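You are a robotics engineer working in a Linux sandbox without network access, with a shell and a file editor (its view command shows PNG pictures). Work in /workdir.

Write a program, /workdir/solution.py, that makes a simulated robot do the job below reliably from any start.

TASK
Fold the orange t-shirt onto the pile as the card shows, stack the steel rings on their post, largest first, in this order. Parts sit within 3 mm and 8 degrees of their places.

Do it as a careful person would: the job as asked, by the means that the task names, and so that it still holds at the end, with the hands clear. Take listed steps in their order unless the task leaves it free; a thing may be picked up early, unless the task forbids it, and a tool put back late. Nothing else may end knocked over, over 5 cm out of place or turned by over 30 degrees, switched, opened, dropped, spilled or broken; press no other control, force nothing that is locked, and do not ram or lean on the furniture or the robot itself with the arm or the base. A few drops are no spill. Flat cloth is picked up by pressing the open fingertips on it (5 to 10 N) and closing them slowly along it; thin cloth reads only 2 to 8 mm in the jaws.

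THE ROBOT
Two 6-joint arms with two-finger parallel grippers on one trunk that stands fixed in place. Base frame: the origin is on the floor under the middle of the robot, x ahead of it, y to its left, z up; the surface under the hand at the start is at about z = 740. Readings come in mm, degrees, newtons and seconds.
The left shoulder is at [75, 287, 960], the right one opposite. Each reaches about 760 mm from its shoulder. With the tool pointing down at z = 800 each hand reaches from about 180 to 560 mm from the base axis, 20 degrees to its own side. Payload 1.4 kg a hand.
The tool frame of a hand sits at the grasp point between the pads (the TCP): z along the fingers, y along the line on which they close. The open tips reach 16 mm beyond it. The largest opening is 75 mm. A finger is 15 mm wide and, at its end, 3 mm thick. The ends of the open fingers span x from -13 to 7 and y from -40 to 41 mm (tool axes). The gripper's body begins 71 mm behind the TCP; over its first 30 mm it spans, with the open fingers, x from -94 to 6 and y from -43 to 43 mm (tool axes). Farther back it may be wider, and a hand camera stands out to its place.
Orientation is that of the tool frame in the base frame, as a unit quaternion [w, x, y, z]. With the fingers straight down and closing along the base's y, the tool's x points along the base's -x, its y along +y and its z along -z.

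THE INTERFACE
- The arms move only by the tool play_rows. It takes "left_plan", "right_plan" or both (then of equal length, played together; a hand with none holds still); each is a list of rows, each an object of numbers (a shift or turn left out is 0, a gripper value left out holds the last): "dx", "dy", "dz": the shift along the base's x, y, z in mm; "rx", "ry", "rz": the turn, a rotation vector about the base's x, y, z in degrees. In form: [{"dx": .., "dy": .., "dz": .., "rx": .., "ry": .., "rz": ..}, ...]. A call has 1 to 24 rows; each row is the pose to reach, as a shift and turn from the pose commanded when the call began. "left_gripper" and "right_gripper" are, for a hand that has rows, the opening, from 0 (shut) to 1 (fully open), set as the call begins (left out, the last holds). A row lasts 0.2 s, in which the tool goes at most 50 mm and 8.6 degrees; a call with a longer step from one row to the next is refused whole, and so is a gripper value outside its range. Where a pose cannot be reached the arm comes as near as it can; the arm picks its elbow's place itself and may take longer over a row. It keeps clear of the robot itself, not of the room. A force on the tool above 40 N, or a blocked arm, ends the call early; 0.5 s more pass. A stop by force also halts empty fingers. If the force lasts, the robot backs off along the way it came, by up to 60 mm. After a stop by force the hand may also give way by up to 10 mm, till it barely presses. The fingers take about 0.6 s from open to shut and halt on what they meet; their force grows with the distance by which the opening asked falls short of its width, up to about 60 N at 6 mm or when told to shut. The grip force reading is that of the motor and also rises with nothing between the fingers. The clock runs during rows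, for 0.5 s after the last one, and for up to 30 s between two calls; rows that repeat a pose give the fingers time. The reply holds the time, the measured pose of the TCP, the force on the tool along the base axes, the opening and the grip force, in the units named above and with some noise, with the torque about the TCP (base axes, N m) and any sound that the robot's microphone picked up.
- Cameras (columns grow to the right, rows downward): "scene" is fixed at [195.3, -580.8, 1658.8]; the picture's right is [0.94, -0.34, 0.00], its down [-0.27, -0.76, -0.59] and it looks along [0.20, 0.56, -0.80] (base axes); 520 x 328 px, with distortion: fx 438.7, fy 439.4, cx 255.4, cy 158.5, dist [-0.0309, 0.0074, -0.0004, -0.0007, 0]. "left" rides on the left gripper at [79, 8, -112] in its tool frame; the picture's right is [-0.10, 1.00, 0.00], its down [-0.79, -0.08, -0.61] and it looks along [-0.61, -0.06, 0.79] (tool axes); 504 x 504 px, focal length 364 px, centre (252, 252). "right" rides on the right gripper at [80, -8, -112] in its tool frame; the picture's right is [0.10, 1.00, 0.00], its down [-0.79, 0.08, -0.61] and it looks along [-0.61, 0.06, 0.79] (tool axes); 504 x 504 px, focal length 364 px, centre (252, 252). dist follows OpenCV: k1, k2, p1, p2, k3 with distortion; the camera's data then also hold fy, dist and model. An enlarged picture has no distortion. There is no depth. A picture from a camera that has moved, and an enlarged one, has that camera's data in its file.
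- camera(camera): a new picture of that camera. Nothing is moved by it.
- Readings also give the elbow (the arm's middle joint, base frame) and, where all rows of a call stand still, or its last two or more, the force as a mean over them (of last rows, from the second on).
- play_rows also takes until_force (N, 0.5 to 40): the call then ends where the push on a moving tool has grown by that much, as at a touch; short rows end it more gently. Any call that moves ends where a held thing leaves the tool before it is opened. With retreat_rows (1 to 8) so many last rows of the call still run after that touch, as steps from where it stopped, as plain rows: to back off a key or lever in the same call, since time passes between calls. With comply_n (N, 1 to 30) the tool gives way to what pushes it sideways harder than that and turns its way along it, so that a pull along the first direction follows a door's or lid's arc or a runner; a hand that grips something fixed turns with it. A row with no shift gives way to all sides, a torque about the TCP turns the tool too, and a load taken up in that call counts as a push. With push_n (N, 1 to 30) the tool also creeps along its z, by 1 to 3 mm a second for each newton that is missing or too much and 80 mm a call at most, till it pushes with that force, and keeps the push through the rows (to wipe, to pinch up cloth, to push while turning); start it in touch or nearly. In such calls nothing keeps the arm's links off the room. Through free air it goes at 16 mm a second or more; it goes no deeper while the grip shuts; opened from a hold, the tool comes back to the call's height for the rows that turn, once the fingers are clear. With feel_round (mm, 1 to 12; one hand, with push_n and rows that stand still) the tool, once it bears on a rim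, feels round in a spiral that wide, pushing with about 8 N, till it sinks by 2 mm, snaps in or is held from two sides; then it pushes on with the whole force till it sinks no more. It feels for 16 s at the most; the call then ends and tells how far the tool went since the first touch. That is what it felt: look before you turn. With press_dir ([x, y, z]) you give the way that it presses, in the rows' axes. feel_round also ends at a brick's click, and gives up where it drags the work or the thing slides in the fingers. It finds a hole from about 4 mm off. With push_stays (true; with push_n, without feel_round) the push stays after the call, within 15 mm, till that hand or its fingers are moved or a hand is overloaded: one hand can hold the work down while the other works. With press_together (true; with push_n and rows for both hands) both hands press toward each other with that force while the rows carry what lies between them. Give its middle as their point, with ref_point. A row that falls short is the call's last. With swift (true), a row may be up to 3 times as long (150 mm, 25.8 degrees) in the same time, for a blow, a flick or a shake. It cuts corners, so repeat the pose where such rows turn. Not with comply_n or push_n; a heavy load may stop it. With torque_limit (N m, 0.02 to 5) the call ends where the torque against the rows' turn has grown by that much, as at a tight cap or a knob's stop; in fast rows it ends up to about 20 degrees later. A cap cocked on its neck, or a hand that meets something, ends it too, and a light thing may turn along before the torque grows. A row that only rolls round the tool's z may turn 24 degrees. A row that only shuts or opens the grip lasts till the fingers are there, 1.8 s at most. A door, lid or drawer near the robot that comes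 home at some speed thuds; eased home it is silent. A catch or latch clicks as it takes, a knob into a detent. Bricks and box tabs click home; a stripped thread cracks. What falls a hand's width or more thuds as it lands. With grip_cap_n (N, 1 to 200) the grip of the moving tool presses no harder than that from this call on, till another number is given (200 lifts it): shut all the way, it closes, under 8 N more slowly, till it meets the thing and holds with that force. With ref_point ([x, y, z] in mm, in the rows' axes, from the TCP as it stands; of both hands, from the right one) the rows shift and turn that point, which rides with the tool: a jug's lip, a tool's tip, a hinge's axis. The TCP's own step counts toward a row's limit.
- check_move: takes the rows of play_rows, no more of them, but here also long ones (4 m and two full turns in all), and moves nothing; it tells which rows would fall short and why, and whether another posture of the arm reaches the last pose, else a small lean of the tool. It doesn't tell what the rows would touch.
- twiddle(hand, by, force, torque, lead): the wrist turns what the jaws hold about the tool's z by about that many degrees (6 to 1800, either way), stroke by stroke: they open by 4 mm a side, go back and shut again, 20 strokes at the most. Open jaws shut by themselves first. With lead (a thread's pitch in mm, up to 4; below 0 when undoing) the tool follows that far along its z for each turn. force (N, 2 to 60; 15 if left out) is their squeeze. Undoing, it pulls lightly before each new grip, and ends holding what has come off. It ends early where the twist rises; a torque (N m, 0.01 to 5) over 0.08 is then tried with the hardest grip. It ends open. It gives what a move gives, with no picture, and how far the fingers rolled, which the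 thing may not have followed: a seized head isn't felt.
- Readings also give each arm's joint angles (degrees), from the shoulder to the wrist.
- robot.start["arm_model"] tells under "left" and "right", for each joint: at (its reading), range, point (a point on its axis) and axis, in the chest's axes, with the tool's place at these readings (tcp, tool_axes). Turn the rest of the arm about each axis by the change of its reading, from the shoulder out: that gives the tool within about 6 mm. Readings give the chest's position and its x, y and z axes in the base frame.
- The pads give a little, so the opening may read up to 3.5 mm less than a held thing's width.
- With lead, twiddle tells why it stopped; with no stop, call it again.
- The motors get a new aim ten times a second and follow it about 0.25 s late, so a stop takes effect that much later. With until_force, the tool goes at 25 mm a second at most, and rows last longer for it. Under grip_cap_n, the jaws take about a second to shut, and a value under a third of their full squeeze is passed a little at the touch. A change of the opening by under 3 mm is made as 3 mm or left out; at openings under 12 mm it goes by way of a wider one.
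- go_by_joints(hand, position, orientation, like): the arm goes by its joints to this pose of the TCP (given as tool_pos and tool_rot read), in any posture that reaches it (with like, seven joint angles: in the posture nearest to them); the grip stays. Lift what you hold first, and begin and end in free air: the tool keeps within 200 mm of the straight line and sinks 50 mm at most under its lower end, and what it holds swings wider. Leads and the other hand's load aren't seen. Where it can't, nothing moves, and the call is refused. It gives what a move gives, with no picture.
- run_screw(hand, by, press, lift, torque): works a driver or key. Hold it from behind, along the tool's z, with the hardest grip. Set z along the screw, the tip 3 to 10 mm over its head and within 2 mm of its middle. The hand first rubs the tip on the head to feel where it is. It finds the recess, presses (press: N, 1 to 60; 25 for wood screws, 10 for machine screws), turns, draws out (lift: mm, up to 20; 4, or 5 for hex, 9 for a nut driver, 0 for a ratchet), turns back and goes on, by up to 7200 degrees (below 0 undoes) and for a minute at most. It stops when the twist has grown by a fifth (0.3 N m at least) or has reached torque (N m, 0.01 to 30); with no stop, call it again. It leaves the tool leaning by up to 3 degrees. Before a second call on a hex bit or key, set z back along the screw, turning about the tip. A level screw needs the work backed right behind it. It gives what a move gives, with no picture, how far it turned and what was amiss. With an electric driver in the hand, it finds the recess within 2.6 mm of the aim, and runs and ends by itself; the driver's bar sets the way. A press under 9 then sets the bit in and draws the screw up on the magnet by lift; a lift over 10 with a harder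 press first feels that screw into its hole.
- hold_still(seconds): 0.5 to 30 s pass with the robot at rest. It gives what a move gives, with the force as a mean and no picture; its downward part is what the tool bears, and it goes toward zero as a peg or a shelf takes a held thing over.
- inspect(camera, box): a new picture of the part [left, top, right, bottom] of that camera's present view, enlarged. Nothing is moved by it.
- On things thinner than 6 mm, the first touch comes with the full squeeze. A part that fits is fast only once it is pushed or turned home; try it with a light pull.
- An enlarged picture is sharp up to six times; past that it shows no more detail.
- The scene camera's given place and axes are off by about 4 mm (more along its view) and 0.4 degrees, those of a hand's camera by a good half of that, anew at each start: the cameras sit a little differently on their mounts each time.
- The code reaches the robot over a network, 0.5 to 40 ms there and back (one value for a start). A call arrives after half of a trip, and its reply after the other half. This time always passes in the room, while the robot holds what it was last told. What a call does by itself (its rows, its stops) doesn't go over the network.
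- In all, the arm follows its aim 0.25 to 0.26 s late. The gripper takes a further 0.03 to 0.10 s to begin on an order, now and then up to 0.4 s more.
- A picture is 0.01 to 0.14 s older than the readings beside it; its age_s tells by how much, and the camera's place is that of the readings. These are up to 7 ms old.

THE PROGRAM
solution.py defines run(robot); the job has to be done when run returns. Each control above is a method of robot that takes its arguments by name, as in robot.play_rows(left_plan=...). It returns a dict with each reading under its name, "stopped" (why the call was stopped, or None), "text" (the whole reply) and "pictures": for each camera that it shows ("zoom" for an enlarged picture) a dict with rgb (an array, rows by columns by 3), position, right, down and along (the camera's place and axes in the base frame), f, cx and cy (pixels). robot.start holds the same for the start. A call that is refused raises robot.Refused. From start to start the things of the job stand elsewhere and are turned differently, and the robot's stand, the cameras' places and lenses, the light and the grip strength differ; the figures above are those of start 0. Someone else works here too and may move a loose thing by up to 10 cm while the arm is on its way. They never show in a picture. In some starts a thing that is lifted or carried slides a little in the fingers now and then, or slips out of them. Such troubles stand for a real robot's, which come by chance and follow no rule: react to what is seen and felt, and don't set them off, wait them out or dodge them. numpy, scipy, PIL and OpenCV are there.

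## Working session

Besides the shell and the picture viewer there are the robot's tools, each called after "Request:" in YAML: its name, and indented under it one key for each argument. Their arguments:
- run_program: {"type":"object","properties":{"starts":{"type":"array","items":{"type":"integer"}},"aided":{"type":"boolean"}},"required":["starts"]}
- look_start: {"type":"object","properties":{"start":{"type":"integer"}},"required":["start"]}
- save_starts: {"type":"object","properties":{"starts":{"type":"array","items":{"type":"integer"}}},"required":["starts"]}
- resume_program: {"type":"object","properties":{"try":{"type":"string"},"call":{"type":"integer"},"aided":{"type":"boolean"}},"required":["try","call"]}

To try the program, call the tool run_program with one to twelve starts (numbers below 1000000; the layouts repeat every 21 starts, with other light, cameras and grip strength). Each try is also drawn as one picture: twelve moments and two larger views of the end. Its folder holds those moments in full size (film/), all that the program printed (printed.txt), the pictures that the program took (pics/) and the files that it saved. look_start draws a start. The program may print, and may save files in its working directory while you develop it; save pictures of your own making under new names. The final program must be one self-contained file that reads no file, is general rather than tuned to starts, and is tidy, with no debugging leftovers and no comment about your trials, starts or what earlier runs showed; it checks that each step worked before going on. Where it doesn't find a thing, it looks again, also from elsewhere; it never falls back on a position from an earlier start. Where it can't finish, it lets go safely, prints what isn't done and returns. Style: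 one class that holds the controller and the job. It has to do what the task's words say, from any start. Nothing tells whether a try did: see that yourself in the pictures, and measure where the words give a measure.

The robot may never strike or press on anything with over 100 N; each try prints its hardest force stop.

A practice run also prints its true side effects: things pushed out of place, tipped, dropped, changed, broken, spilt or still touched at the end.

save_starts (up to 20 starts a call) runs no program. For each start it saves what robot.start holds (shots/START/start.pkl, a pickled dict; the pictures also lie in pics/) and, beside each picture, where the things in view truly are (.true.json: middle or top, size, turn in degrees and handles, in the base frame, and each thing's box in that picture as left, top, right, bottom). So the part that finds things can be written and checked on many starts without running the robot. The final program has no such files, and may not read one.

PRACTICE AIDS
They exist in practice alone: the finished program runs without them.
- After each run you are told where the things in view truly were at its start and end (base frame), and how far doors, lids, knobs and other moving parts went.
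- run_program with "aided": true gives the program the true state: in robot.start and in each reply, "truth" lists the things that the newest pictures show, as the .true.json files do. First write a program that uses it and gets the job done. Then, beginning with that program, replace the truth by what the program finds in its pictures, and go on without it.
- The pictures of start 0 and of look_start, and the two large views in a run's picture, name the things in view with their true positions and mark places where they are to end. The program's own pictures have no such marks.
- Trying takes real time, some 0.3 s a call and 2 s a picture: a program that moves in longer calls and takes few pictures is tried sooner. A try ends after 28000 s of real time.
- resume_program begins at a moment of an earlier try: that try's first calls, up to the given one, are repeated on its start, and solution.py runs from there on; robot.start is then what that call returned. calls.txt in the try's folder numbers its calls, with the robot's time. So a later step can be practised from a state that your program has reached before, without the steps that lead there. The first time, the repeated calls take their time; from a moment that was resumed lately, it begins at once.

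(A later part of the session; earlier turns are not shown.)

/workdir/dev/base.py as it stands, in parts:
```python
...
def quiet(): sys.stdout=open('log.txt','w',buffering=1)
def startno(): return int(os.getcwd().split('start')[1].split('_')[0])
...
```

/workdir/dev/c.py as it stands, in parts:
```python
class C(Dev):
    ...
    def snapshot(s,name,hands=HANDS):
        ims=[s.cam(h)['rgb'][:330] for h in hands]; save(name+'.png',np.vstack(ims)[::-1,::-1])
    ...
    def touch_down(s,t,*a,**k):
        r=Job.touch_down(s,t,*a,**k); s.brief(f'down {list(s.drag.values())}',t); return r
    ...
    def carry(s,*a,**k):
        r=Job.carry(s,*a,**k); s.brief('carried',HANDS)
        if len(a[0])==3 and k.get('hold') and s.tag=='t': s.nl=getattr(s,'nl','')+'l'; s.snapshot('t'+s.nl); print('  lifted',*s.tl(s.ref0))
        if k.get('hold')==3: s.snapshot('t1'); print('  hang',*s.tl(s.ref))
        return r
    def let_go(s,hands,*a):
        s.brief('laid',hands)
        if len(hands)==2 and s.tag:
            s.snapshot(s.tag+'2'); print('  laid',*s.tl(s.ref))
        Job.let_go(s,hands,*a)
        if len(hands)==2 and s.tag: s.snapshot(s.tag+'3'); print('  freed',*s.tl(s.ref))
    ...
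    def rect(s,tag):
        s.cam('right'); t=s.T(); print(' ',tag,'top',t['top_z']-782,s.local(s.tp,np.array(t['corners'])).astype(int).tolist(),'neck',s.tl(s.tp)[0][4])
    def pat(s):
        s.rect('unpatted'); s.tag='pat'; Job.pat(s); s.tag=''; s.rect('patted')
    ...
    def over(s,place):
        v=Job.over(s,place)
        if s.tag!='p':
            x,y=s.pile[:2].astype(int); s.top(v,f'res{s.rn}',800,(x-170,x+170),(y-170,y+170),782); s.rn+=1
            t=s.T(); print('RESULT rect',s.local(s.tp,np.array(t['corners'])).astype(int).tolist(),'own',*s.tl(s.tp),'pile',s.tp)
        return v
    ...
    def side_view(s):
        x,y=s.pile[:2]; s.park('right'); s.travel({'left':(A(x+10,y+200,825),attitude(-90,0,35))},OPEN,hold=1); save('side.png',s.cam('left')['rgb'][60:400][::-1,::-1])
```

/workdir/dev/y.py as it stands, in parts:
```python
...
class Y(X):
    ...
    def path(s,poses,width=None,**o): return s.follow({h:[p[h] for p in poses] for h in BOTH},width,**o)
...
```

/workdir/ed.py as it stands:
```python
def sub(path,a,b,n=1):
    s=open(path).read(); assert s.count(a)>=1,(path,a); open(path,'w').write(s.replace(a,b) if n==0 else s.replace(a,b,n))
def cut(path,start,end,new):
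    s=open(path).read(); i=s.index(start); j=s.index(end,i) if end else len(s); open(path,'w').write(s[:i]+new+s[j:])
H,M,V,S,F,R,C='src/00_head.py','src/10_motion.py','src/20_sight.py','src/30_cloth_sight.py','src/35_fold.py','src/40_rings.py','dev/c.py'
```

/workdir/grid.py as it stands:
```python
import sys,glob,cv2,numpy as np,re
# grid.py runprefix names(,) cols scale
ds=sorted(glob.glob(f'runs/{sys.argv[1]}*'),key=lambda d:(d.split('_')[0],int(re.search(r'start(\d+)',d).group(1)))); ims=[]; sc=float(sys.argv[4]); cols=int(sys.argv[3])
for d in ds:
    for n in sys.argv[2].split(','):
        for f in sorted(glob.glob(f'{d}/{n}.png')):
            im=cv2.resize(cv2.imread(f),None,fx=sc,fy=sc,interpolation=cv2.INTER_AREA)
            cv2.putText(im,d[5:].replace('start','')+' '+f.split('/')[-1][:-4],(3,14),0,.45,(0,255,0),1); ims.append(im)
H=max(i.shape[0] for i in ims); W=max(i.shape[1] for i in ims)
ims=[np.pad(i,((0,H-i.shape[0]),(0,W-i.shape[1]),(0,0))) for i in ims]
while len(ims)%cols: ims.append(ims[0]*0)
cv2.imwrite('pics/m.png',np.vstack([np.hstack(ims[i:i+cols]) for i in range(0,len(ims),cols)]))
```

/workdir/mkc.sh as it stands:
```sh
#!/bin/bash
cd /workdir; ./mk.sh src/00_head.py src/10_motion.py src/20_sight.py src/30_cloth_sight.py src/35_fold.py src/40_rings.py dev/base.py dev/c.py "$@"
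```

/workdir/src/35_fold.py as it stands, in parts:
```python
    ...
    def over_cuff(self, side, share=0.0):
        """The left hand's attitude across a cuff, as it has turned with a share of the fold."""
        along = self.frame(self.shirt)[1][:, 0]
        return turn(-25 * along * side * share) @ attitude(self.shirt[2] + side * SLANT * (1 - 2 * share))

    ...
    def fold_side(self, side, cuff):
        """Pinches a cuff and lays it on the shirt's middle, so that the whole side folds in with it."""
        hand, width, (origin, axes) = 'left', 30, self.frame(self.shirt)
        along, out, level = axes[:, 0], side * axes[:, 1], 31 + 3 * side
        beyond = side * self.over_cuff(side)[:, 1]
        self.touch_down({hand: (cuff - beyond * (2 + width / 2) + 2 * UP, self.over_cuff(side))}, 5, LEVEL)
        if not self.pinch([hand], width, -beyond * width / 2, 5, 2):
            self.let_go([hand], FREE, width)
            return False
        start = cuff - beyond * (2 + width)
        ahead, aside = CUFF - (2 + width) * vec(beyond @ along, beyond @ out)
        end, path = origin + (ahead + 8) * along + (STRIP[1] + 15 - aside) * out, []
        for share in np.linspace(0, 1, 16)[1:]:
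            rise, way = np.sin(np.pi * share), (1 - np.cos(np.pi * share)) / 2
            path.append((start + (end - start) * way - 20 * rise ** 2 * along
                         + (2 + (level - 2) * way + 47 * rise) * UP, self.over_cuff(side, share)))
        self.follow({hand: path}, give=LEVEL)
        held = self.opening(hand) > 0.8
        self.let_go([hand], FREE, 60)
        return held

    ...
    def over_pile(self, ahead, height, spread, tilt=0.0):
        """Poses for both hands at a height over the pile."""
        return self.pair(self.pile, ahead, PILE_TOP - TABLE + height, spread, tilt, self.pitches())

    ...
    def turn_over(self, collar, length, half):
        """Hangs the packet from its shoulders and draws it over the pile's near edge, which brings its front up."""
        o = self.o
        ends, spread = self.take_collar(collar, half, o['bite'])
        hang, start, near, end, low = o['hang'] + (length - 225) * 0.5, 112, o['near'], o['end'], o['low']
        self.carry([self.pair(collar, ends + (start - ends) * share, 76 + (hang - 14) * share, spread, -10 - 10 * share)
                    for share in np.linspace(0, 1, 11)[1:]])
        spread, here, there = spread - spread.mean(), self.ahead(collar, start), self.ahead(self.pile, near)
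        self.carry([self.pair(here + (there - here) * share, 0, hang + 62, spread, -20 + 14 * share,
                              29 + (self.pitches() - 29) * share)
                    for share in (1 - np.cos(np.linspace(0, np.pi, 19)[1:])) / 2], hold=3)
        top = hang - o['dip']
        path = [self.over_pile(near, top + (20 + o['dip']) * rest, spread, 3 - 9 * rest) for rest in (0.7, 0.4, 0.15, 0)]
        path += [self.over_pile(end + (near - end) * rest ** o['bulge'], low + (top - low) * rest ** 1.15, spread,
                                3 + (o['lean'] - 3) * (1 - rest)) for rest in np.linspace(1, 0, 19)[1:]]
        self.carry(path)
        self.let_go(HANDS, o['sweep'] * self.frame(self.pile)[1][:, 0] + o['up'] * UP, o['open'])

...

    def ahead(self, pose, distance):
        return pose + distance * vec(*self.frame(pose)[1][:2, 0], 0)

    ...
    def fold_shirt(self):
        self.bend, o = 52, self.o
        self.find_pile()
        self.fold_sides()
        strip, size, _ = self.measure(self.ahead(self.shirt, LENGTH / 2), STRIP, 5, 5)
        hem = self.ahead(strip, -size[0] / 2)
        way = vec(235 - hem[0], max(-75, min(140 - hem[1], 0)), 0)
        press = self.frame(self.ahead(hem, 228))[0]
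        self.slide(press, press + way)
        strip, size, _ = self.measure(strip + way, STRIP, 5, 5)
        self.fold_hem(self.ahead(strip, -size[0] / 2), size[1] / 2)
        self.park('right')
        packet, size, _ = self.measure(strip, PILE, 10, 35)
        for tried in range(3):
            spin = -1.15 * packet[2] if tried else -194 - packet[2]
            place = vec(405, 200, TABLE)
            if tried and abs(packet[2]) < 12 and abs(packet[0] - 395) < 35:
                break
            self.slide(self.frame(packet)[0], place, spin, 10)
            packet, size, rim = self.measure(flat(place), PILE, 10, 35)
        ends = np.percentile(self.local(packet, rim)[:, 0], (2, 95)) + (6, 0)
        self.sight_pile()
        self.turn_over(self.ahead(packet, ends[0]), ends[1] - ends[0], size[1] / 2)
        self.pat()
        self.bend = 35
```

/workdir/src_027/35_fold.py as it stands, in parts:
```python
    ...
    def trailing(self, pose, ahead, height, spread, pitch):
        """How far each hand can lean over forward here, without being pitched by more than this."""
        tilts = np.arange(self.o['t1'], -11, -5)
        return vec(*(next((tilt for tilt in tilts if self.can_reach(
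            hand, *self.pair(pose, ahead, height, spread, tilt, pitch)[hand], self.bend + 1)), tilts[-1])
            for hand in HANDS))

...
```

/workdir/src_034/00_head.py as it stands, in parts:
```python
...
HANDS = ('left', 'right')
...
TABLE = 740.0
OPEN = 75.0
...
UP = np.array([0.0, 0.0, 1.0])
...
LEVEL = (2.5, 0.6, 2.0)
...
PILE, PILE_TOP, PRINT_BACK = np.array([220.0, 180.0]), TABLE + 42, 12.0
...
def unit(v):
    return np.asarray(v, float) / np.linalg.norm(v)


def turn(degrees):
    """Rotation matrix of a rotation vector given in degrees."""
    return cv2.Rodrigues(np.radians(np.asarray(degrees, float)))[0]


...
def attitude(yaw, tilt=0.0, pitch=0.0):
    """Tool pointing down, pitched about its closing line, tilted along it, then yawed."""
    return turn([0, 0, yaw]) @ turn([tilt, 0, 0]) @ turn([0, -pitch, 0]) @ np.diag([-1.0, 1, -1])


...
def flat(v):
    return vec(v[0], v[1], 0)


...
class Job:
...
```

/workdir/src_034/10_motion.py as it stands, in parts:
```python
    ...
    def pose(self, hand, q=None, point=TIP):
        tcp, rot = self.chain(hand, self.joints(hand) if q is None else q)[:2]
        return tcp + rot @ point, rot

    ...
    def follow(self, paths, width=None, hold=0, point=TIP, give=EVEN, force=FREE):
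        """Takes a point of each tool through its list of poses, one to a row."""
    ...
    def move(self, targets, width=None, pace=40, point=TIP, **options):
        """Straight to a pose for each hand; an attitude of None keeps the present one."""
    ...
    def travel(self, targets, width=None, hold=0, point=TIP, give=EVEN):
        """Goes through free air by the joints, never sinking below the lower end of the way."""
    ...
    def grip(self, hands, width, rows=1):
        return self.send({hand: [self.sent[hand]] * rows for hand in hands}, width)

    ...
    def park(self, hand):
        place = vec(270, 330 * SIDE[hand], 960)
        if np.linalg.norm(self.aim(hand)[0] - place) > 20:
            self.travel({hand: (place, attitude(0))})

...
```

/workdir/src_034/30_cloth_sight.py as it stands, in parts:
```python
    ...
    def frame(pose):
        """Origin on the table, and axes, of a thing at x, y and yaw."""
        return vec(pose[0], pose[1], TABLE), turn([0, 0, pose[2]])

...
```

View /workdir/pics/m.png

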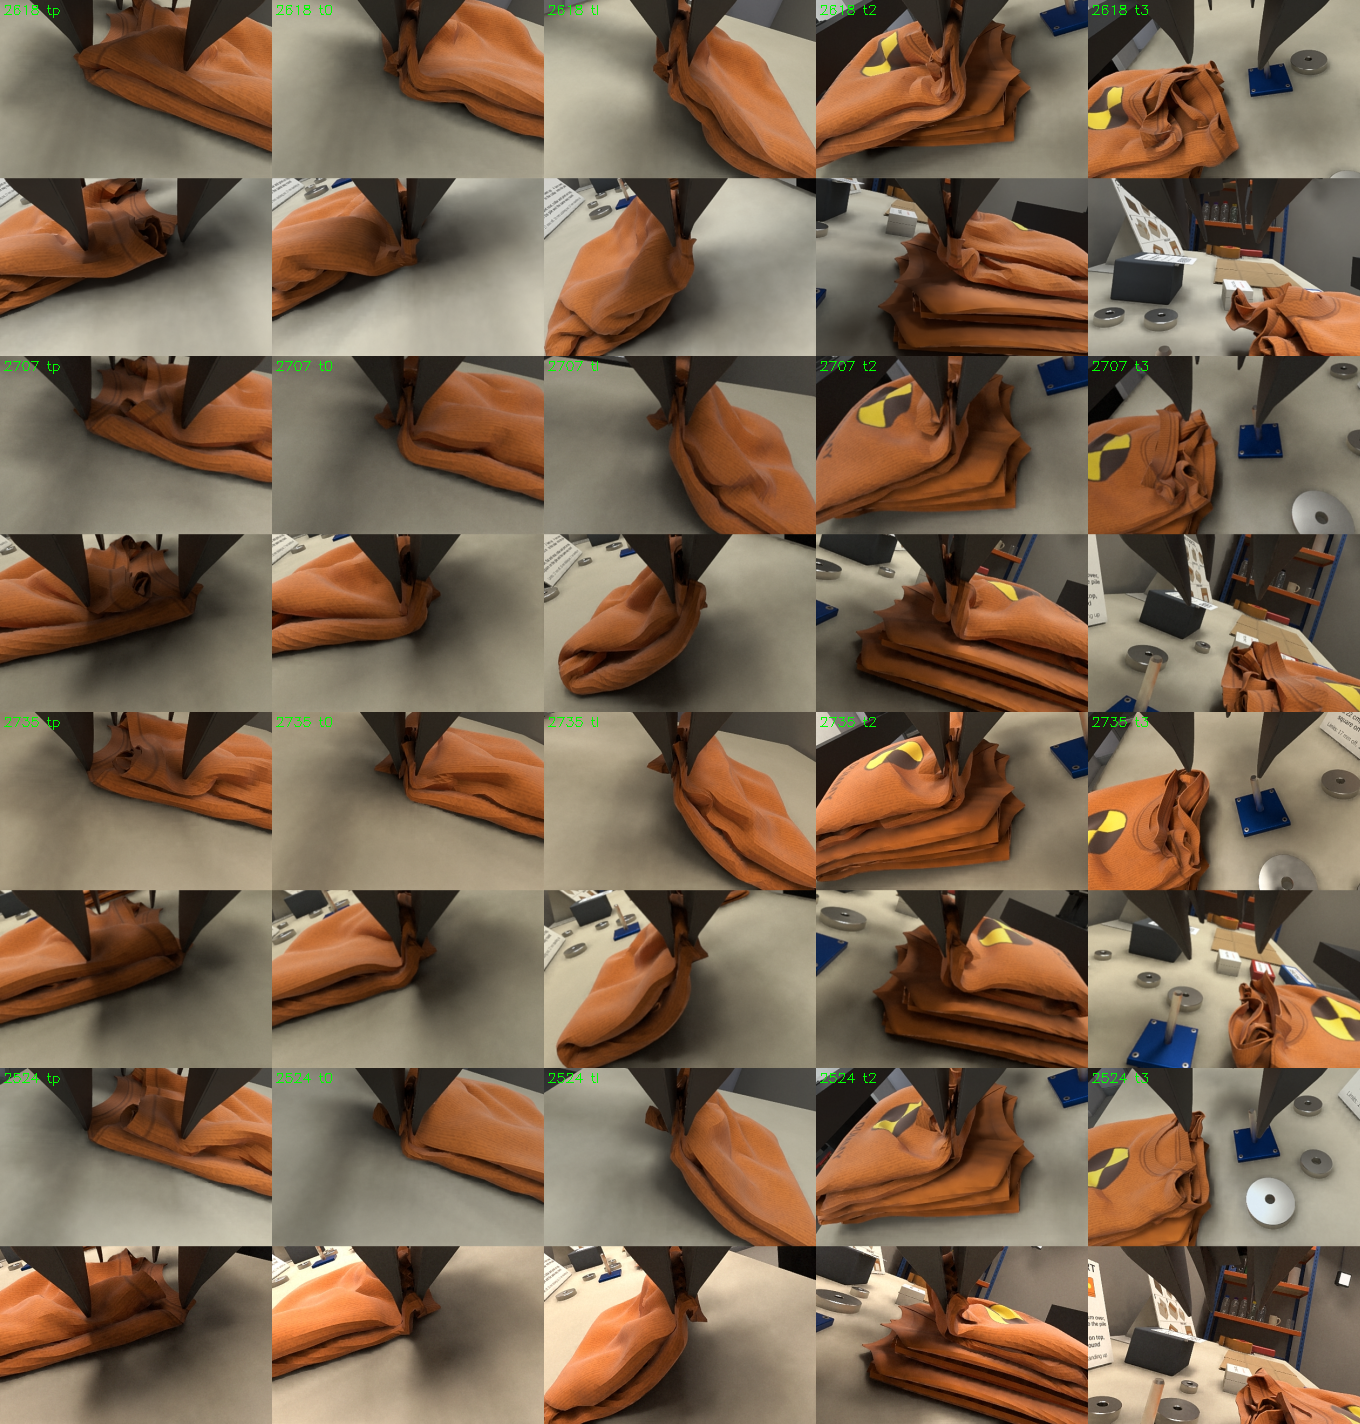

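```bash
cd /workdir && python3 grid.py 035 o2 6 0.5; grep -h "freed" runs/035_start*/log.txt | awk 'NR%2==0' | cut -c1-150; sed -n '/outline/,/CHECK hem/p' runs/035_start2707/log.txt | cut -c1-200
```

```text
  freed [[108, 48, 80], [93, -44, 50], [27, 71, 53], [11, -59, 56], [100, 10, 66]] top 92.0
  freed [[104, 52, 67], [106, -23, 66], [27, 62, 50], [27, -31, 62], [70, 16, 81]] top 101.0
  freed [[122, 59, 48], [106, -37, 51], [57, 75, 53], [45, -16, 64], [98, 21, 61]] top 84.0
  freed [[116, 72, 55], [106, -55, 57], [-1, 77, 50], [17, -58, 65], [82, 9, 55]] top 83.0
  freed [[119, 29, 65], [132, -59, 76], [-11, 43, 58], [20, -68, 56], [75, -33, 89]] top 96.0
  freed [[137, 58, 52], [123, -48, 45], [39, 55, 57], [36, -65, 63], [110, -2, 53]] top 84.0
  freed [[126, 50, 57], [113, -46, 50], [36, 64, 51], [18, -61, 55], [104, 5, 49]] top 82.0
  freed [[114, 47, 60], [102, -68, 47], [52, 13, 50], [43, -11, 56], [107, -2, 51]] top 76.0
  freed [[100, 57, 51], [106, -29, 64], [29, 28, 58], [41, 22, 62], [56, 5, 76]] top 96.0
  freed [[111, 58, 53], [107, -39, 50], [37, 41, 58], [23, -9, 52], [102, 1, 51]] top 87.0
  freed [[119, 49, 64], [103, -45, 51], [39, 68, 54], [25, -69, 63], [80, -2, 84]] top 96.0
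  freed [[127, 55, 51], [116, -43, 53], [23, 63, 51], [49, -9, 51], [107, 3, 67]] top 92.0
  outline [179.3 194.8   2.8] [ 2.3  0.5  0.9 -2.2  0.1  2.3]
  cuff [5.2 3.3]
  cuff [2.2 2. ]
  outline [182.8 199.5   2.5] [2.5 0.4 0.5 0.2 2.5 2.2]
  [19] down [0.0, 0.0] t=33.1 rt=64 | [494.7  -4.2 743.8] e[-1.4 -0.3 -0.3] z[ 0.2 -0.1] Fz6.9 o30.0
  [21] shut t=35.3 rt=93 | [504.7  10.9 745. ] e[2.  1.4 1.4] z[ 0.2 -0.1] Fz4.3 o4.2
  [22] laid t=39.0 rt=134 | [508.  215.5 770.9] e[ 6.3 -5.7  2.9] z[0.  0.4] Fz0.5 o3.9
  turned -1 True [[14, -66, 6], [2, 164, 2], [349, 248, 2], [370, -12, 17], [434, -4, 2]] top 31.0
o1 [[200, 134, 6], [178, 364, 2], [521, 463, 2], [554, 203, 17], [617, 214, 2]] top 31.0
  outline [183.1 199.4   2.5] [-0.  -0.1  0.   0.   0.   0.1]
  shirt [183.1 199.4   2.5] fold [82, 84, 86, 89, 91]
  cuff [ 0.8 -0.8]
  [32] down [0.0, 0.0] t=52.8 rt=189 | [478.4 428.2 742.1] e[-0.1  0.3 -0.6] z[-0.  0.] Fz9.7 o30.0
  [34] shut t=54.5 rt=206 | [487.4 412.9 742. ] e[ 1.1 -2.3  0.9] z[ 0. -0.] Fz7.3 o4.5
  [35] laid t=58.4 rt=254 | [501.3 207.7 774.3] e[-1.4  2.3  0.3] z[ 0.  -0.4] Fz0.9 o4.2
  turned 1 True [[16, -65, 6], [10, 59, 6], [366, -3, 43], [370, -10, 16], [432, 4, 2]] top 46.0
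o2 [[202, 135, 6], [191, 259, 6], [549, 212, 43], [554, 205, 16], [615, 223, 2]] top 46.0
  box [399.4 217.9   2.6] [434.7 177.7] ends [-221.6  226.5] L [88, 90, 0, 0, 88] R [89, 90, 89, 90, 90]
  [45] down [0.0, 0.0] t=75.5 rt=321 | [405.5 218.7 739.1] e[-4.5  0.3  1.8] z[-0.  0.] Fz11.9 o74.9
  shoved ('left', np.float64(-86.74572024749233), array([410. , 218.4, 740. ]), array([462.8, 150.5, 740. ]), 0.0, 8)
  [47] up t=79.2 rt=355 | [472.3 145.8 830.4] e[ 5.8 -1.4  0.4] z[ 0. -0.] Fz-0.3 o75.0
o3 [[259, 77, 6], [255, 201, 6], [600, 144, 44], [611, 140, 15], [672, 161, 2]] top 46.0
  box [456.9 155.4   1.5] [426.4 177.6] ends [-215.8  223.9] L [90, 87, 0, 89, 90] R [87, 90, 91, 90, 89]
CHECK hem 50
```

View /workdir/pics/m.png

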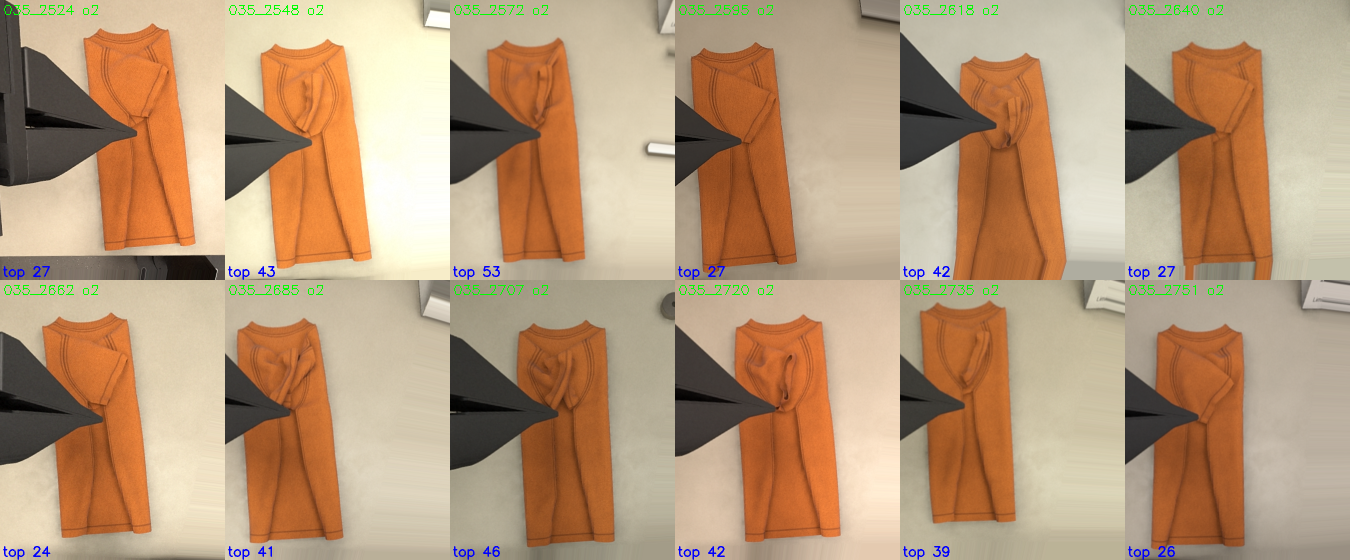

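```bash
cd /workdir && cp -r src src_035 && cat > e36.py <<'EOF'
import sys; sys.path.insert(0,'/workdir')
from ed import *
sub(F,"return turn(-25 * along * side * share) @ attitude(","return turn(self.o['cuff'][side][0] * along * side * share) @ attitude(")
sub(F,"31 + 3 * side","self.o['cuff'][side][1] + 3 * side")
sub(F,"""        self.let_go([hand], FREE, 60)
""","""        _, _, sweep, up, wide = self.o['cuff'][side]
        self.let_go([hand], -sweep * side * unit(flat(self.over_cuff(side, 1)[:, 1])) + up * UP, wide)
""")
cut(F,"        self.let_go(HANDS, o['sweep']","    def ahead(",'''        wide, lower, upright = o['release']
        self.grip(HANDS, wide)
        self.carry([self.over_pile(end + (wide / 2 + 62) * share, low - lower * min(2 * share, 1), spread,
                                   o['lean'] - upright * min(1.6 * share, 1)) for share in np.linspace(0, 1, 9)[1:]])
        self.let_go(HANDS, FREE, wide)

    def over_packet(self, ahead, height, aside=0):
        """The right hand's pose at a height over the pile, with its open fingers side by side and trailing."""
        origin, axes = self.frame(self.pile)
        return origin + axes @ (ahead, aside, PILE_TOP - TABLE + height), attitude(self.pile[2], 0, -15)

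    def pat(self, ahead, aside=0):
        """Presses the packet flat at one place. Gives how high the fingertips were over the pile."""
        self.travel({'right': self.over_packet(ahead, 65, aside)}, OPEN, give=LEVEL)
        self.touch_down({'right': self.over_packet(ahead, 20, aside)}, 5, LEVEL)
        level = self.pose('right')[0][2] - PILE_TOP
        self.move({'right': self.over_packet(ahead, 65, aside)}, pace=30, give=LEVEL)
        return level

    def stroke(self, level):
        """Strokes the collar down and out."""
        self.follow({'right': [self.over_packet(ahead, level + np.interp(ahead, (-15, 15, 60, 115, 130), self.o['stroke']))
                               for ahead in range(-15, 131, 12)] + [self.over_packet(130, 65)]}, give=LEVEL)

    def smooth(self):
        self.park('left')
        self.stroke(np.clip(self.pat(-25), 0, 14))
        for place in self.o['pats']:
            self.pat(*place)

''')
sub(F,"        self.pat()\n","        self.smooth()\n")
cut(C,"    def pat(s):","    rn=0","""    def smooth(s):
        s.tag='pat'; Job.smooth(s); s.tag=''
    def pat(s,*a):
        r=Job.pat(s,*a); s.rect(f'pat {a} {r:.0f}'); return r
    def stroke(s,*a):
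        s.snapshot('s0',['right']); Job.stroke(s,*a); s.rect('stroked'); s.snapshot('s1',['right'])
""")
EOF
python3 e36.py
cat > dev/c3.py <<'EOF'

import traceback
def run(robot):
    quiet(); b=C(robot); k=startno()//21%12
    CV=[(0,29,50,6,26),(20,29,50,0,26),(-25,31,50,10,26)]
    b.o=dict(short=70,hemlean=-10,bite=70,tilt=12,inside=16,slide=.5,lean=28,low=26,
             release=[(50,4,28),(30,6,0),(36,8,14)][k%3],stroke=[(34,22,13,9,14),(30,17,8,4,12)][k//3%2],
             near=-132,hang=186,dip=(18,30)[k%2],end=45,bulge=1.4,
             cuff={-1:CV[k%3],1:CV[(k+1+k//6)%3]},
             pats=[((65,0),(-82,0)),((65,0),(-82,26),(-82,-26))][k//6]); print(b.o)
    try:
        try: b.fold_shirt(); b.bend=52; b.over(b.perch); b.side_view()
        except Unfinished as e: print('UNFINISHED',e); b.tag=''; b.let_go(HANDS,FREE,60)
    except Exception: print(traceback.format_exc())
EOF
./mkc.sh dev/r2.py dev/c3.py && for n in 0 11; do timeout 250 python3 fake.py $n /workdir/fk.py 2>&1 | tail -3; tail -12 /tmp/f_start$n/log.txt | cut -c1-220; done; grep -n "laid'\|laid " dev/c.py | head
```

```text
  [201] carried t=329.8 rt=22 | [416.2 -54.6 798.1] e[-0.5  1.5 -5.9] z[ 0.  -0.5] Fz0.5 o50.0 | [ 425.1 -233.6  800.2] e[-1.1 -3.5 -3.8] z[-0.   0.4] Fz0.2 o50.0
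  [201] laid t=329.8 rt=22 | [416.2 -54.6 798.1] e[-0.5  1.5 -5.9] z[ 0.  -0.5] Fz0.5 o50.0 | [ 425.1 -233.6  800.2] e[-1.1 -3.5 -3.8] z[-0.   0.4] Fz0.2 o50.0
  laid [[-87, 306, 2], [-72, 639, 2], [276, 711, 3], [256, 206, 3], [354, 455, 2]] top 8.0
  freed [[-87, 306, 2], [-72, 639, 2], [276, 711, 3], [256, 206, 3], [354, 455, 2]] top 8.0
  [213] down [6.0, 6.0] t=346.4 rt=23 | [ 283.4 -144.3  743.3] e[18.8  7.4  3.2] z[-0.2 -0. ] Fz0.2 o75.0
  pat (-25,) -39 top -34.0 [[-72, 639], [-87, 306], [256, 206], [276, 711]] neck [354, 455, 2]
  stroked top -34.0 [[-72, 639], [-87, 306], [256, 206], [276, 711]] neck [354, 455, 2]
  [224] down [6.0, 6.0] t=357.5 rt=24 | [ 360.9 -144.4  743.2] e[6.5 2.3 2.9] z[-0.2 -0. ] Fz0.2 o75.0
  pat (65, 0) -39 top -34.0 [[-72, 639], [-87, 306], [256, 206], [276, 711]] neck [354, 455, 2]
  [232] down [6.0, 6.0] t=366.2 rt=25 | [ 220.1 -155.8  743.1] e[12.4 -1.1  2.8] z[-0.2 -0. ] Fz0.2 o75.0
  pat (-82, 0) -39 top -34.0 [[-72, 639], [-87, 306], [256, 206], [276, 711]] neck [354, 455, 2]
RESULT rect [[-72, 639], [-87, 306], [256, 206], [276, 711]] own [[-87, 306, 2], [-72, 639, 2], [276, 711, 3], [256, 206, 3], [354, 455, 2]] top 8.0 pile [ 288. -175.    3.]
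  [184] carried t=291.4 rt=20 | [416.3 -54.7 798.1] e[-0.5  1.5 -5.9] z[ 0.  -0.5] Fz0.9 o50.0 | [ 427.  -237.8  801.3] e[ 1.  -7.5 -2.7] z[-0.   0.5] Fz-0.4 o50.0
  [184] laid t=291.4 rt=20 | [416.3 -54.7 798.1] e[-0.5  1.5 -5.9] z[ 0.  -0.5] Fz0.9 o50.0 | [ 427.  -237.8  801.3] e[ 1.  -7.5 -2.7] z[-0.   0.5] Fz-0.4 o50.0
  laid [[-78, 288, 2], [-89, 621, 2], [254, 718, 3], [269, 213, 3], [349, 469, 2]] top 8.0
  freed [[-78, 288, 2], [-89, 621, 2], [254, 718, 3], [269, 213, 3], [349, 469, 2]] top 8.0
  [196] down [6.0, 6.0] t=307.8 rt=22 | [ 285.6 -148.9  743.2] e[20.9  2.8 -0.1] z[-0.2 -0. ] Fz-0.4 o75.0
  pat (-25,) -39 top -34.0 [[-89, 621], [-78, 288], [269, 213], [254, 718]] neck [349, 469, 2]
  stroked top -34.0 [[-89, 621], [-78, 288], [269, 213], [254, 718]] neck [349, 469, 2]
  [207] down [6.0, 6.0] t=318.9 rt=23 | [ 371.6 -146.1  743.1] e[17.1  0.8  3.1] z[-0.2 -0. ] Fz-0.4 o75.0
  pat (65, 0) -39 top -34.0 [[-89, 621], [-78, 288], [269, 213], [254, 718]] neck [349, 469, 2]
  [215] down [6.0, 6.0] t=327.6 rt=23 | [ 230.7 -150.5  743.4] e[22.9  4.2  3.1] z[-0.1  0. ] Fz-0.4 o75.0
  pat (-82, 0) -39 top -34.0 [[-89, 621], [-78, 288], [269, 213], [254, 718]] neck [349, 469, 2]
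RESULT rect [[-89, 621], [-78, 288], [269, 213], [254, 718]] own [[-78, 288, 2], [-89, 621, 2], [254, 718, 3], [269, 213, 3], [349, 469, 2]] top 8.0 pile [ 293. -240.    2.]
66:        s.brief('laid',hands)
68:            s.snapshot(s.tag+'2'); print('  laid',*s.tl(s.ref))
```

Request:
run_program:
  starts: [2773,2795,2817,2841,2864,2886,2911,2936,2959,2972,2986,3010]
  aided: true

```text
start 2773: the program ran to its end; ended at 256 s after 174 calls; force stops 0; side effects: none; picture: runs/036_start2773/film.png
truly, at the start (base frame, mm): orange t-shirt middle [411.0, 298.0, 742.0], its own corners (two of the hem, then the upper outer ends) [[196.0, 110.0, 742.0], [165.0, 442.0, 742.0], [502.0, 560.0, 743.0], [549.0, 57.0, 743.0]], the middle of its top edge [613.0, 317.0, 742.0], 100% lying open; large ballast ring middle [480.0, -180.0, 746.0], turned -90.0 degrees; medium ballast ring middle [606.0, -108.0, 746.0], turned -51.0 degrees; small ballast ring middle [597.0, -242.0, 746.0], turned 15.0 degrees; tiny ballast ring middle [479.0, 4.0, 746.0], turned 140.0 degrees; probe box middle [230.0, -360.0, 755.0], turned -87.0 degrees; brown carton left bottom flap middle [250.0, -560.0, 748.0], turned to 0.0 degrees (shut 90.0, open 0.0); gauge block box middle [320.0, -360.0, 754.0], turned -94.0 degrees; brown carton left wall middle [335.0, -560.0, 748.0], turned to 2.0 degrees (shut 90.0, open 0.0); brown carton front bottom flap middle [246.0, -595.0, 742.0], turned to 0.0 degrees (shut 90.0, open 0.0); brown carton middle [335.0, -595.0, 742.0], turned -90.0 degrees; load cell box middle [410.0, -360.0, 760.0], turned -85.0 degrees; brown carton left top flap middle [420.0, -560.0, 748.0], turned to 0.0 degrees (shut 90.0, open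 0.0); brown carton front top flap middle [424.0, -595.0, 742.0], turned to 0.0 degrees (shut 90.0, open 0.0); folded orange t-shirt middle [292.0, -92.0, 771.0], turned -91.0 degrees; folded orange t-shirt middle [302.0, -90.0, 750.0], turned -94.0 degrees
truly, at the end (base frame, mm): orange t-shirt middle [294.0, -76.0, 795.0], its own corners (two of the hem, then the upper outer ends) [[410.0, -44.0, 788.0], [386.0, -120.0, 794.0], [313.0, -15.0, 791.0], [310.0, -146.0, 795.0]], the middle of its top edge [385.0, -80.0, 796.0], 24% lying open; large ballast ring middle [480.0, -180.0, 746.0], turned -90.0 degrees; medium ballast ring middle [606.0, -108.0, 746.0], turned -51.0 degrees; small ballast ring middle [597.0, -242.0, 746.0], turned 15.0 degrees; tiny ballast ring middle [479.0, 4.0, 746.0], turned 140.0 degrees; probe box middle [230.0, -360.0, 755.0], turned -87.0 degrees; gauge block box middle [320.0, -360.0, 754.0], turned -94.0 degrees; folded orange t-shirt middle [292.0, -92.0, 771.0], turned -91.0 degrees; folded orange t-shirt middle [302.0, -90.0, 750.0], turned -94.0 degrees; load cell box middle [410.0, -360.0, 760.0], turned -85.0 degrees; brown carton left bottom flap middle [250.0, -560.0, 748.0], turned to 0.0 degrees (shut 90.0, open 0.0); brown carton left wall middle [335.0, -560.0, 748.0], turned to 2.0 degrees (shut 90.0, open 0.0); address label middle [560.0, -380.0, 815.0], turned -90.0 degrees; brown carton front bottom flap middle [246.0, -595.0, 742.0], turned to 0.0 degrees (shut 90.0, open 0.0); brown carton left top flap middle [420.0, -560.0, 748.0], turned to 0.0 degrees (shut 90.0, open 0.0); brown carton middle [335.0, -595.0, 742.0], turned -90.0 degrees
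truly, parts that move: brown carton left bottom flap turns from 90 (shut) to 0 (open) degrees: 0 at the start, 0 to 0 on the way, 0 at the end; brown carton left wall turns from 90 (shut) to 0 (open) degrees: 2 at the start, 2 to 2 on the way, 2 at the end; brown carton front bottom flap turns from 90 (shut) to 0 (open) degrees: 0 at the start, 0 to 0 on the way, 0 at the end; brown carton left top flap turns from 90 (shut) to 0 (open) degrees: 0 at the start, 0 to 0 on the way, 0 at the end; brown carton front top flap turns from 90 (shut) to 0 (open) degrees: 0 at the start, 0 to 0 on the way, 0 at the end; brown carton back bottom flap turns from 90 (shut) to 0 (open) degrees: 0 at the start, 0 to 0 on the way, 0 at the end; brown carton back wall turns from 90 (shut) to 0 (open) degrees: 178 at the start, 178 to 178 on the way, 178 at the end; brown carton back top flap turns from 90 (shut) to 0 (open) degrees: 0 at the start, 0 to 0 on the way, 0 at the end

start 2795: the program ran to its end; ended at 254 s after 172 calls; force stops 0; side effects: none; picture: runs/036_start2795/film.png
truly, at the start (base frame, mm): orange t-shirt middle [416.0, 297.0, 742.0], its own corners (two of the hem, then the upper outer ends) [[207.0, 103.0, 742.0], [166.0, 434.0, 742.0], [499.0, 561.0, 743.0], [561.0, 60.0, 743.0]], the middle of its top edge [617.0, 321.0, 742.0], 100% lying open; large ballast ring middle [490.0, -164.0, 746.0], turned -93.0 degrees; medium ballast ring middle [565.0, -47.0, 746.0], turned 99.0 degrees; small ballast ring middle [403.0, 33.0, 746.0], turned -107.0 degrees; tiny ballast ring middle [532.0, -236.0, 746.0], turned 107.0 degrees; probe box middle [230.0, -360.0, 755.0], turned -87.0 degrees; brown carton left bottom flap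 middle [250.0, -560.0, 748.0], turned to 0.0 degrees (shut 90.0, open 0.0); gauge block box middle [320.0, -360.0, 754.0], turned -94.0 degrees; brown carton left wall middle [335.0, -560.0, 748.0], turned to 2.0 degrees (shut 90.0, open 0.0); brown carton front bottom flap middle [246.0, -595.0, 742.0], turned to 0.0 degrees (shut 90.0, open 0.0); brown carton middle [335.0, -595.0, 742.0], turned -90.0 degrees; load cell box middle [410.0, -360.0, 760.0], turned -85.0 degrees; brown carton left top flap middle [420.0, -560.0, 748.0], turned to 0.0 degrees (shut 90.0, open 0.0); brown carton front top flap middle [424.0, -595.0, 742.0], turned to 0.0 degrees (shut 90.0, open 0.0); address label middle [560.0, -380.0, 815.0], turned -90.0 degrees; folded orange t-shirt middle [288.0, -162.0, 771.0], turned -86.0 degrees
truly, at the end (base frame, mm): orange t-shirt middle [283.0, -159.0, 793.0], its own corners (two of the hem, then the upper outer ends) [[376.0, -85.0, 795.0], [380.0, -188.0, 787.0], [293.0, -99.0, 792.0], [301.0, -219.0, 798.0]], the middle of its top edge [387.0, -151.0, 791.0], 27% lying open; large ballast ring middle [490.0, -164.0, 746.0], turned -93.0 degrees; medium ballast ring middle [565.0, -47.0, 746.0], turned 99.0 degrees; small ballast ring middle [403.0, 33.0, 746.0], turned -107.0 degrees; tiny ballast ring middle [532.0, -236.0, 746.0], turned 107.0 degrees; probe box middle [230.0, -360.0, 755.0], turned -87.0 degrees; gauge block box middle [320.0, -360.0, 754.0], turned -94.0 degrees; folded orange t-shirt middle [300.0, -155.0, 750.0], turned -88.0 degrees; folded orange t-shirt middle [287.0, -162.0, 771.0], turned -86.0 degrees; load cell box middle [410.0, -360.0, 760.0], turned -85.0 degrees; brown carton left bottom flap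 middle [250.0, -560.0, 748.0], turned to 0.0 degrees (shut 90.0, open 0.0); brown carton left wall middle [335.0, -560.0, 748.0], turned to 2.0 degrees (shut 90.0, open 0.0); address label middle [560.0, -380.0, 815.0], turned -90.0 degrees; brown carton front bottom flap middle [246.0, -595.0, 742.0], turned to 0.0 degrees (shut 90.0, open 0.0); brown carton left top flap middle [420.0, -560.0, 748.0], turned to 0.0 degrees (shut 90.0, open 0.0); brown carton middle [335.0, -595.0, 742.0], turned -90.0 degrees
truly, parts that move: brown carton left bottom flap turns from 90 (shut) to 0 (open) degrees: 0 at the start, 0 to 0 on the way, 0 at the end; brown carton left wall turns from 90 (shut) to 0 (open) degrees: 2 at the start, 2 to 2 on the way, 2 at the end; brown carton front bottom flap turns from 90 (shut) to 0 (open) degrees: 0 at the start, 0 to 0 on the way, 0 at the end; brown carton left top flap turns from 90 (shut) to 0 (open) degrees: 0 at the start, 0 to 0 on the way, 0 at the end; brown carton front top flap turns from 90 (shut) to 0 (open) degrees: 0 at the start, 0 to 0 on the way, 0 at the end

start 2817: the program ran to its end; ended at 279 s after 199 calls; force stops 0; side effects: none; picture: runs/036_start2817/film.png
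truly, at the start (base frame, mm): orange t-shirt middle [422.0, 296.0, 742.0], its own corners (two of the hem, then the upper outer ends) [[202.0, 114.0, 742.0], [180.0, 446.0, 742.0], [519.0, 555.0, 743.0], [553.0, 51.0, 743.0]], the middle of its top edge [624.0, 309.0, 742.0], 100% lying open; large ballast ring middle [537.0, -164.0, 746.0], turned -82.0 degrees; medium ballast ring middle [558.0, -43.0, 746.0], turned 98.0 degrees; small ballast ring middle [642.0, -273.0, 746.0], turned 107.0 degrees; tiny ballast ring middle [483.0, -242.0, 746.0], turned 168.0 degrees; brown carton left bottom flap middle [250.0, -560.0, 748.0], turned to 0.0 degrees (shut 90.0, open 0.0); probe box middle [230.0, -360.0, 755.0], turned -87.0 degrees; brown carton left wall middle [335.0, -560.0, 748.0], turned to 2.0 degrees (shut 90.0, open 0.0); brown carton front bottom flap middle [246.0, -595.0, 742.0], turned to 0.0 degrees (shut 90.0, open 0.0); gauge block box middle [320.0, -360.0, 754.0], turned -94.0 degrees; brown carton middle [335.0, -595.0, 742.0], turned -90.0 degrees; brown carton left top flap middle [420.0, -560.0, 748.0], turned to 0.0 degrees (shut 90.0, open 0.0); load cell box middle [410.0, -360.0, 760.0], turned -85.0 degrees; brown carton front top flap middle [424.0, -595.0, 742.0], turned to 0.0 degrees (shut 90.0, open 0.0); folded orange t-shirt middle [300.0, -141.0, 771.0], turned -90.0 degrees; folded orange t-shirt middle [310.0, -138.0, 750.0], turned -93.0 degrees
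truly, at the end (base frame, mm): orange t-shirt middle [298.0, -133.0, 797.0], its own corners (two of the hem, then the upper outer ends) [[395.0, -80.0, 790.0], [388.0, -197.0, 787.0], [322.0, -72.0, 796.0], [318.0, -197.0, 801.0]], the middle of its top edge [399.0, -138.0, 789.0], 23% lying open; large ballast ring middle [537.0, -164.0, 746.0], turned -82.0 degrees; medium ballast ring middle [558.0, -43.0, 746.0], turned 98.0 degrees; small ballast ring middle [642.0, -273.0, 746.0], turned 107.0 degrees; tiny ballast ring middle [483.0, -242.0, 746.0], turned 168.0 degrees; probe box middle [230.0, -360.0, 755.0], turned -87.0 degrees; folded orange t-shirt middle [300.0, -141.0, 771.0], turned -90.0 degrees; folded orange t-shirt middle [310.0, -138.0, 750.0], turned -93.0 degrees; gauge block box middle [320.0, -360.0, 754.0], turned -94.0 degrees; load cell box middle [410.0, -360.0, 760.0], turned -85.0 degrees; brown carton left bottom flap middle [250.0, -560.0, 748.0], turned to 0.0 degrees (shut 90.0, open 0.0); brown carton left wall middle [335.0, -560.0, 748.0], turned to 2.0 degrees (shut 90.0, open 0.0); address label middle [560.0, -380.0, 815.0], turned -90.0 degrees; brown carton front bottom flap middle [246.0, -595.0, 742.0], turned to 0.0 degrees (shut 90.0, open 0.0); brown carton left top flap middle [420.0, -560.0, 748.0], turned to 0.0 degrees (shut 90.0, open 0.0); brown carton middle [335.0, -595.0, 742.0], turned -90.0 degrees
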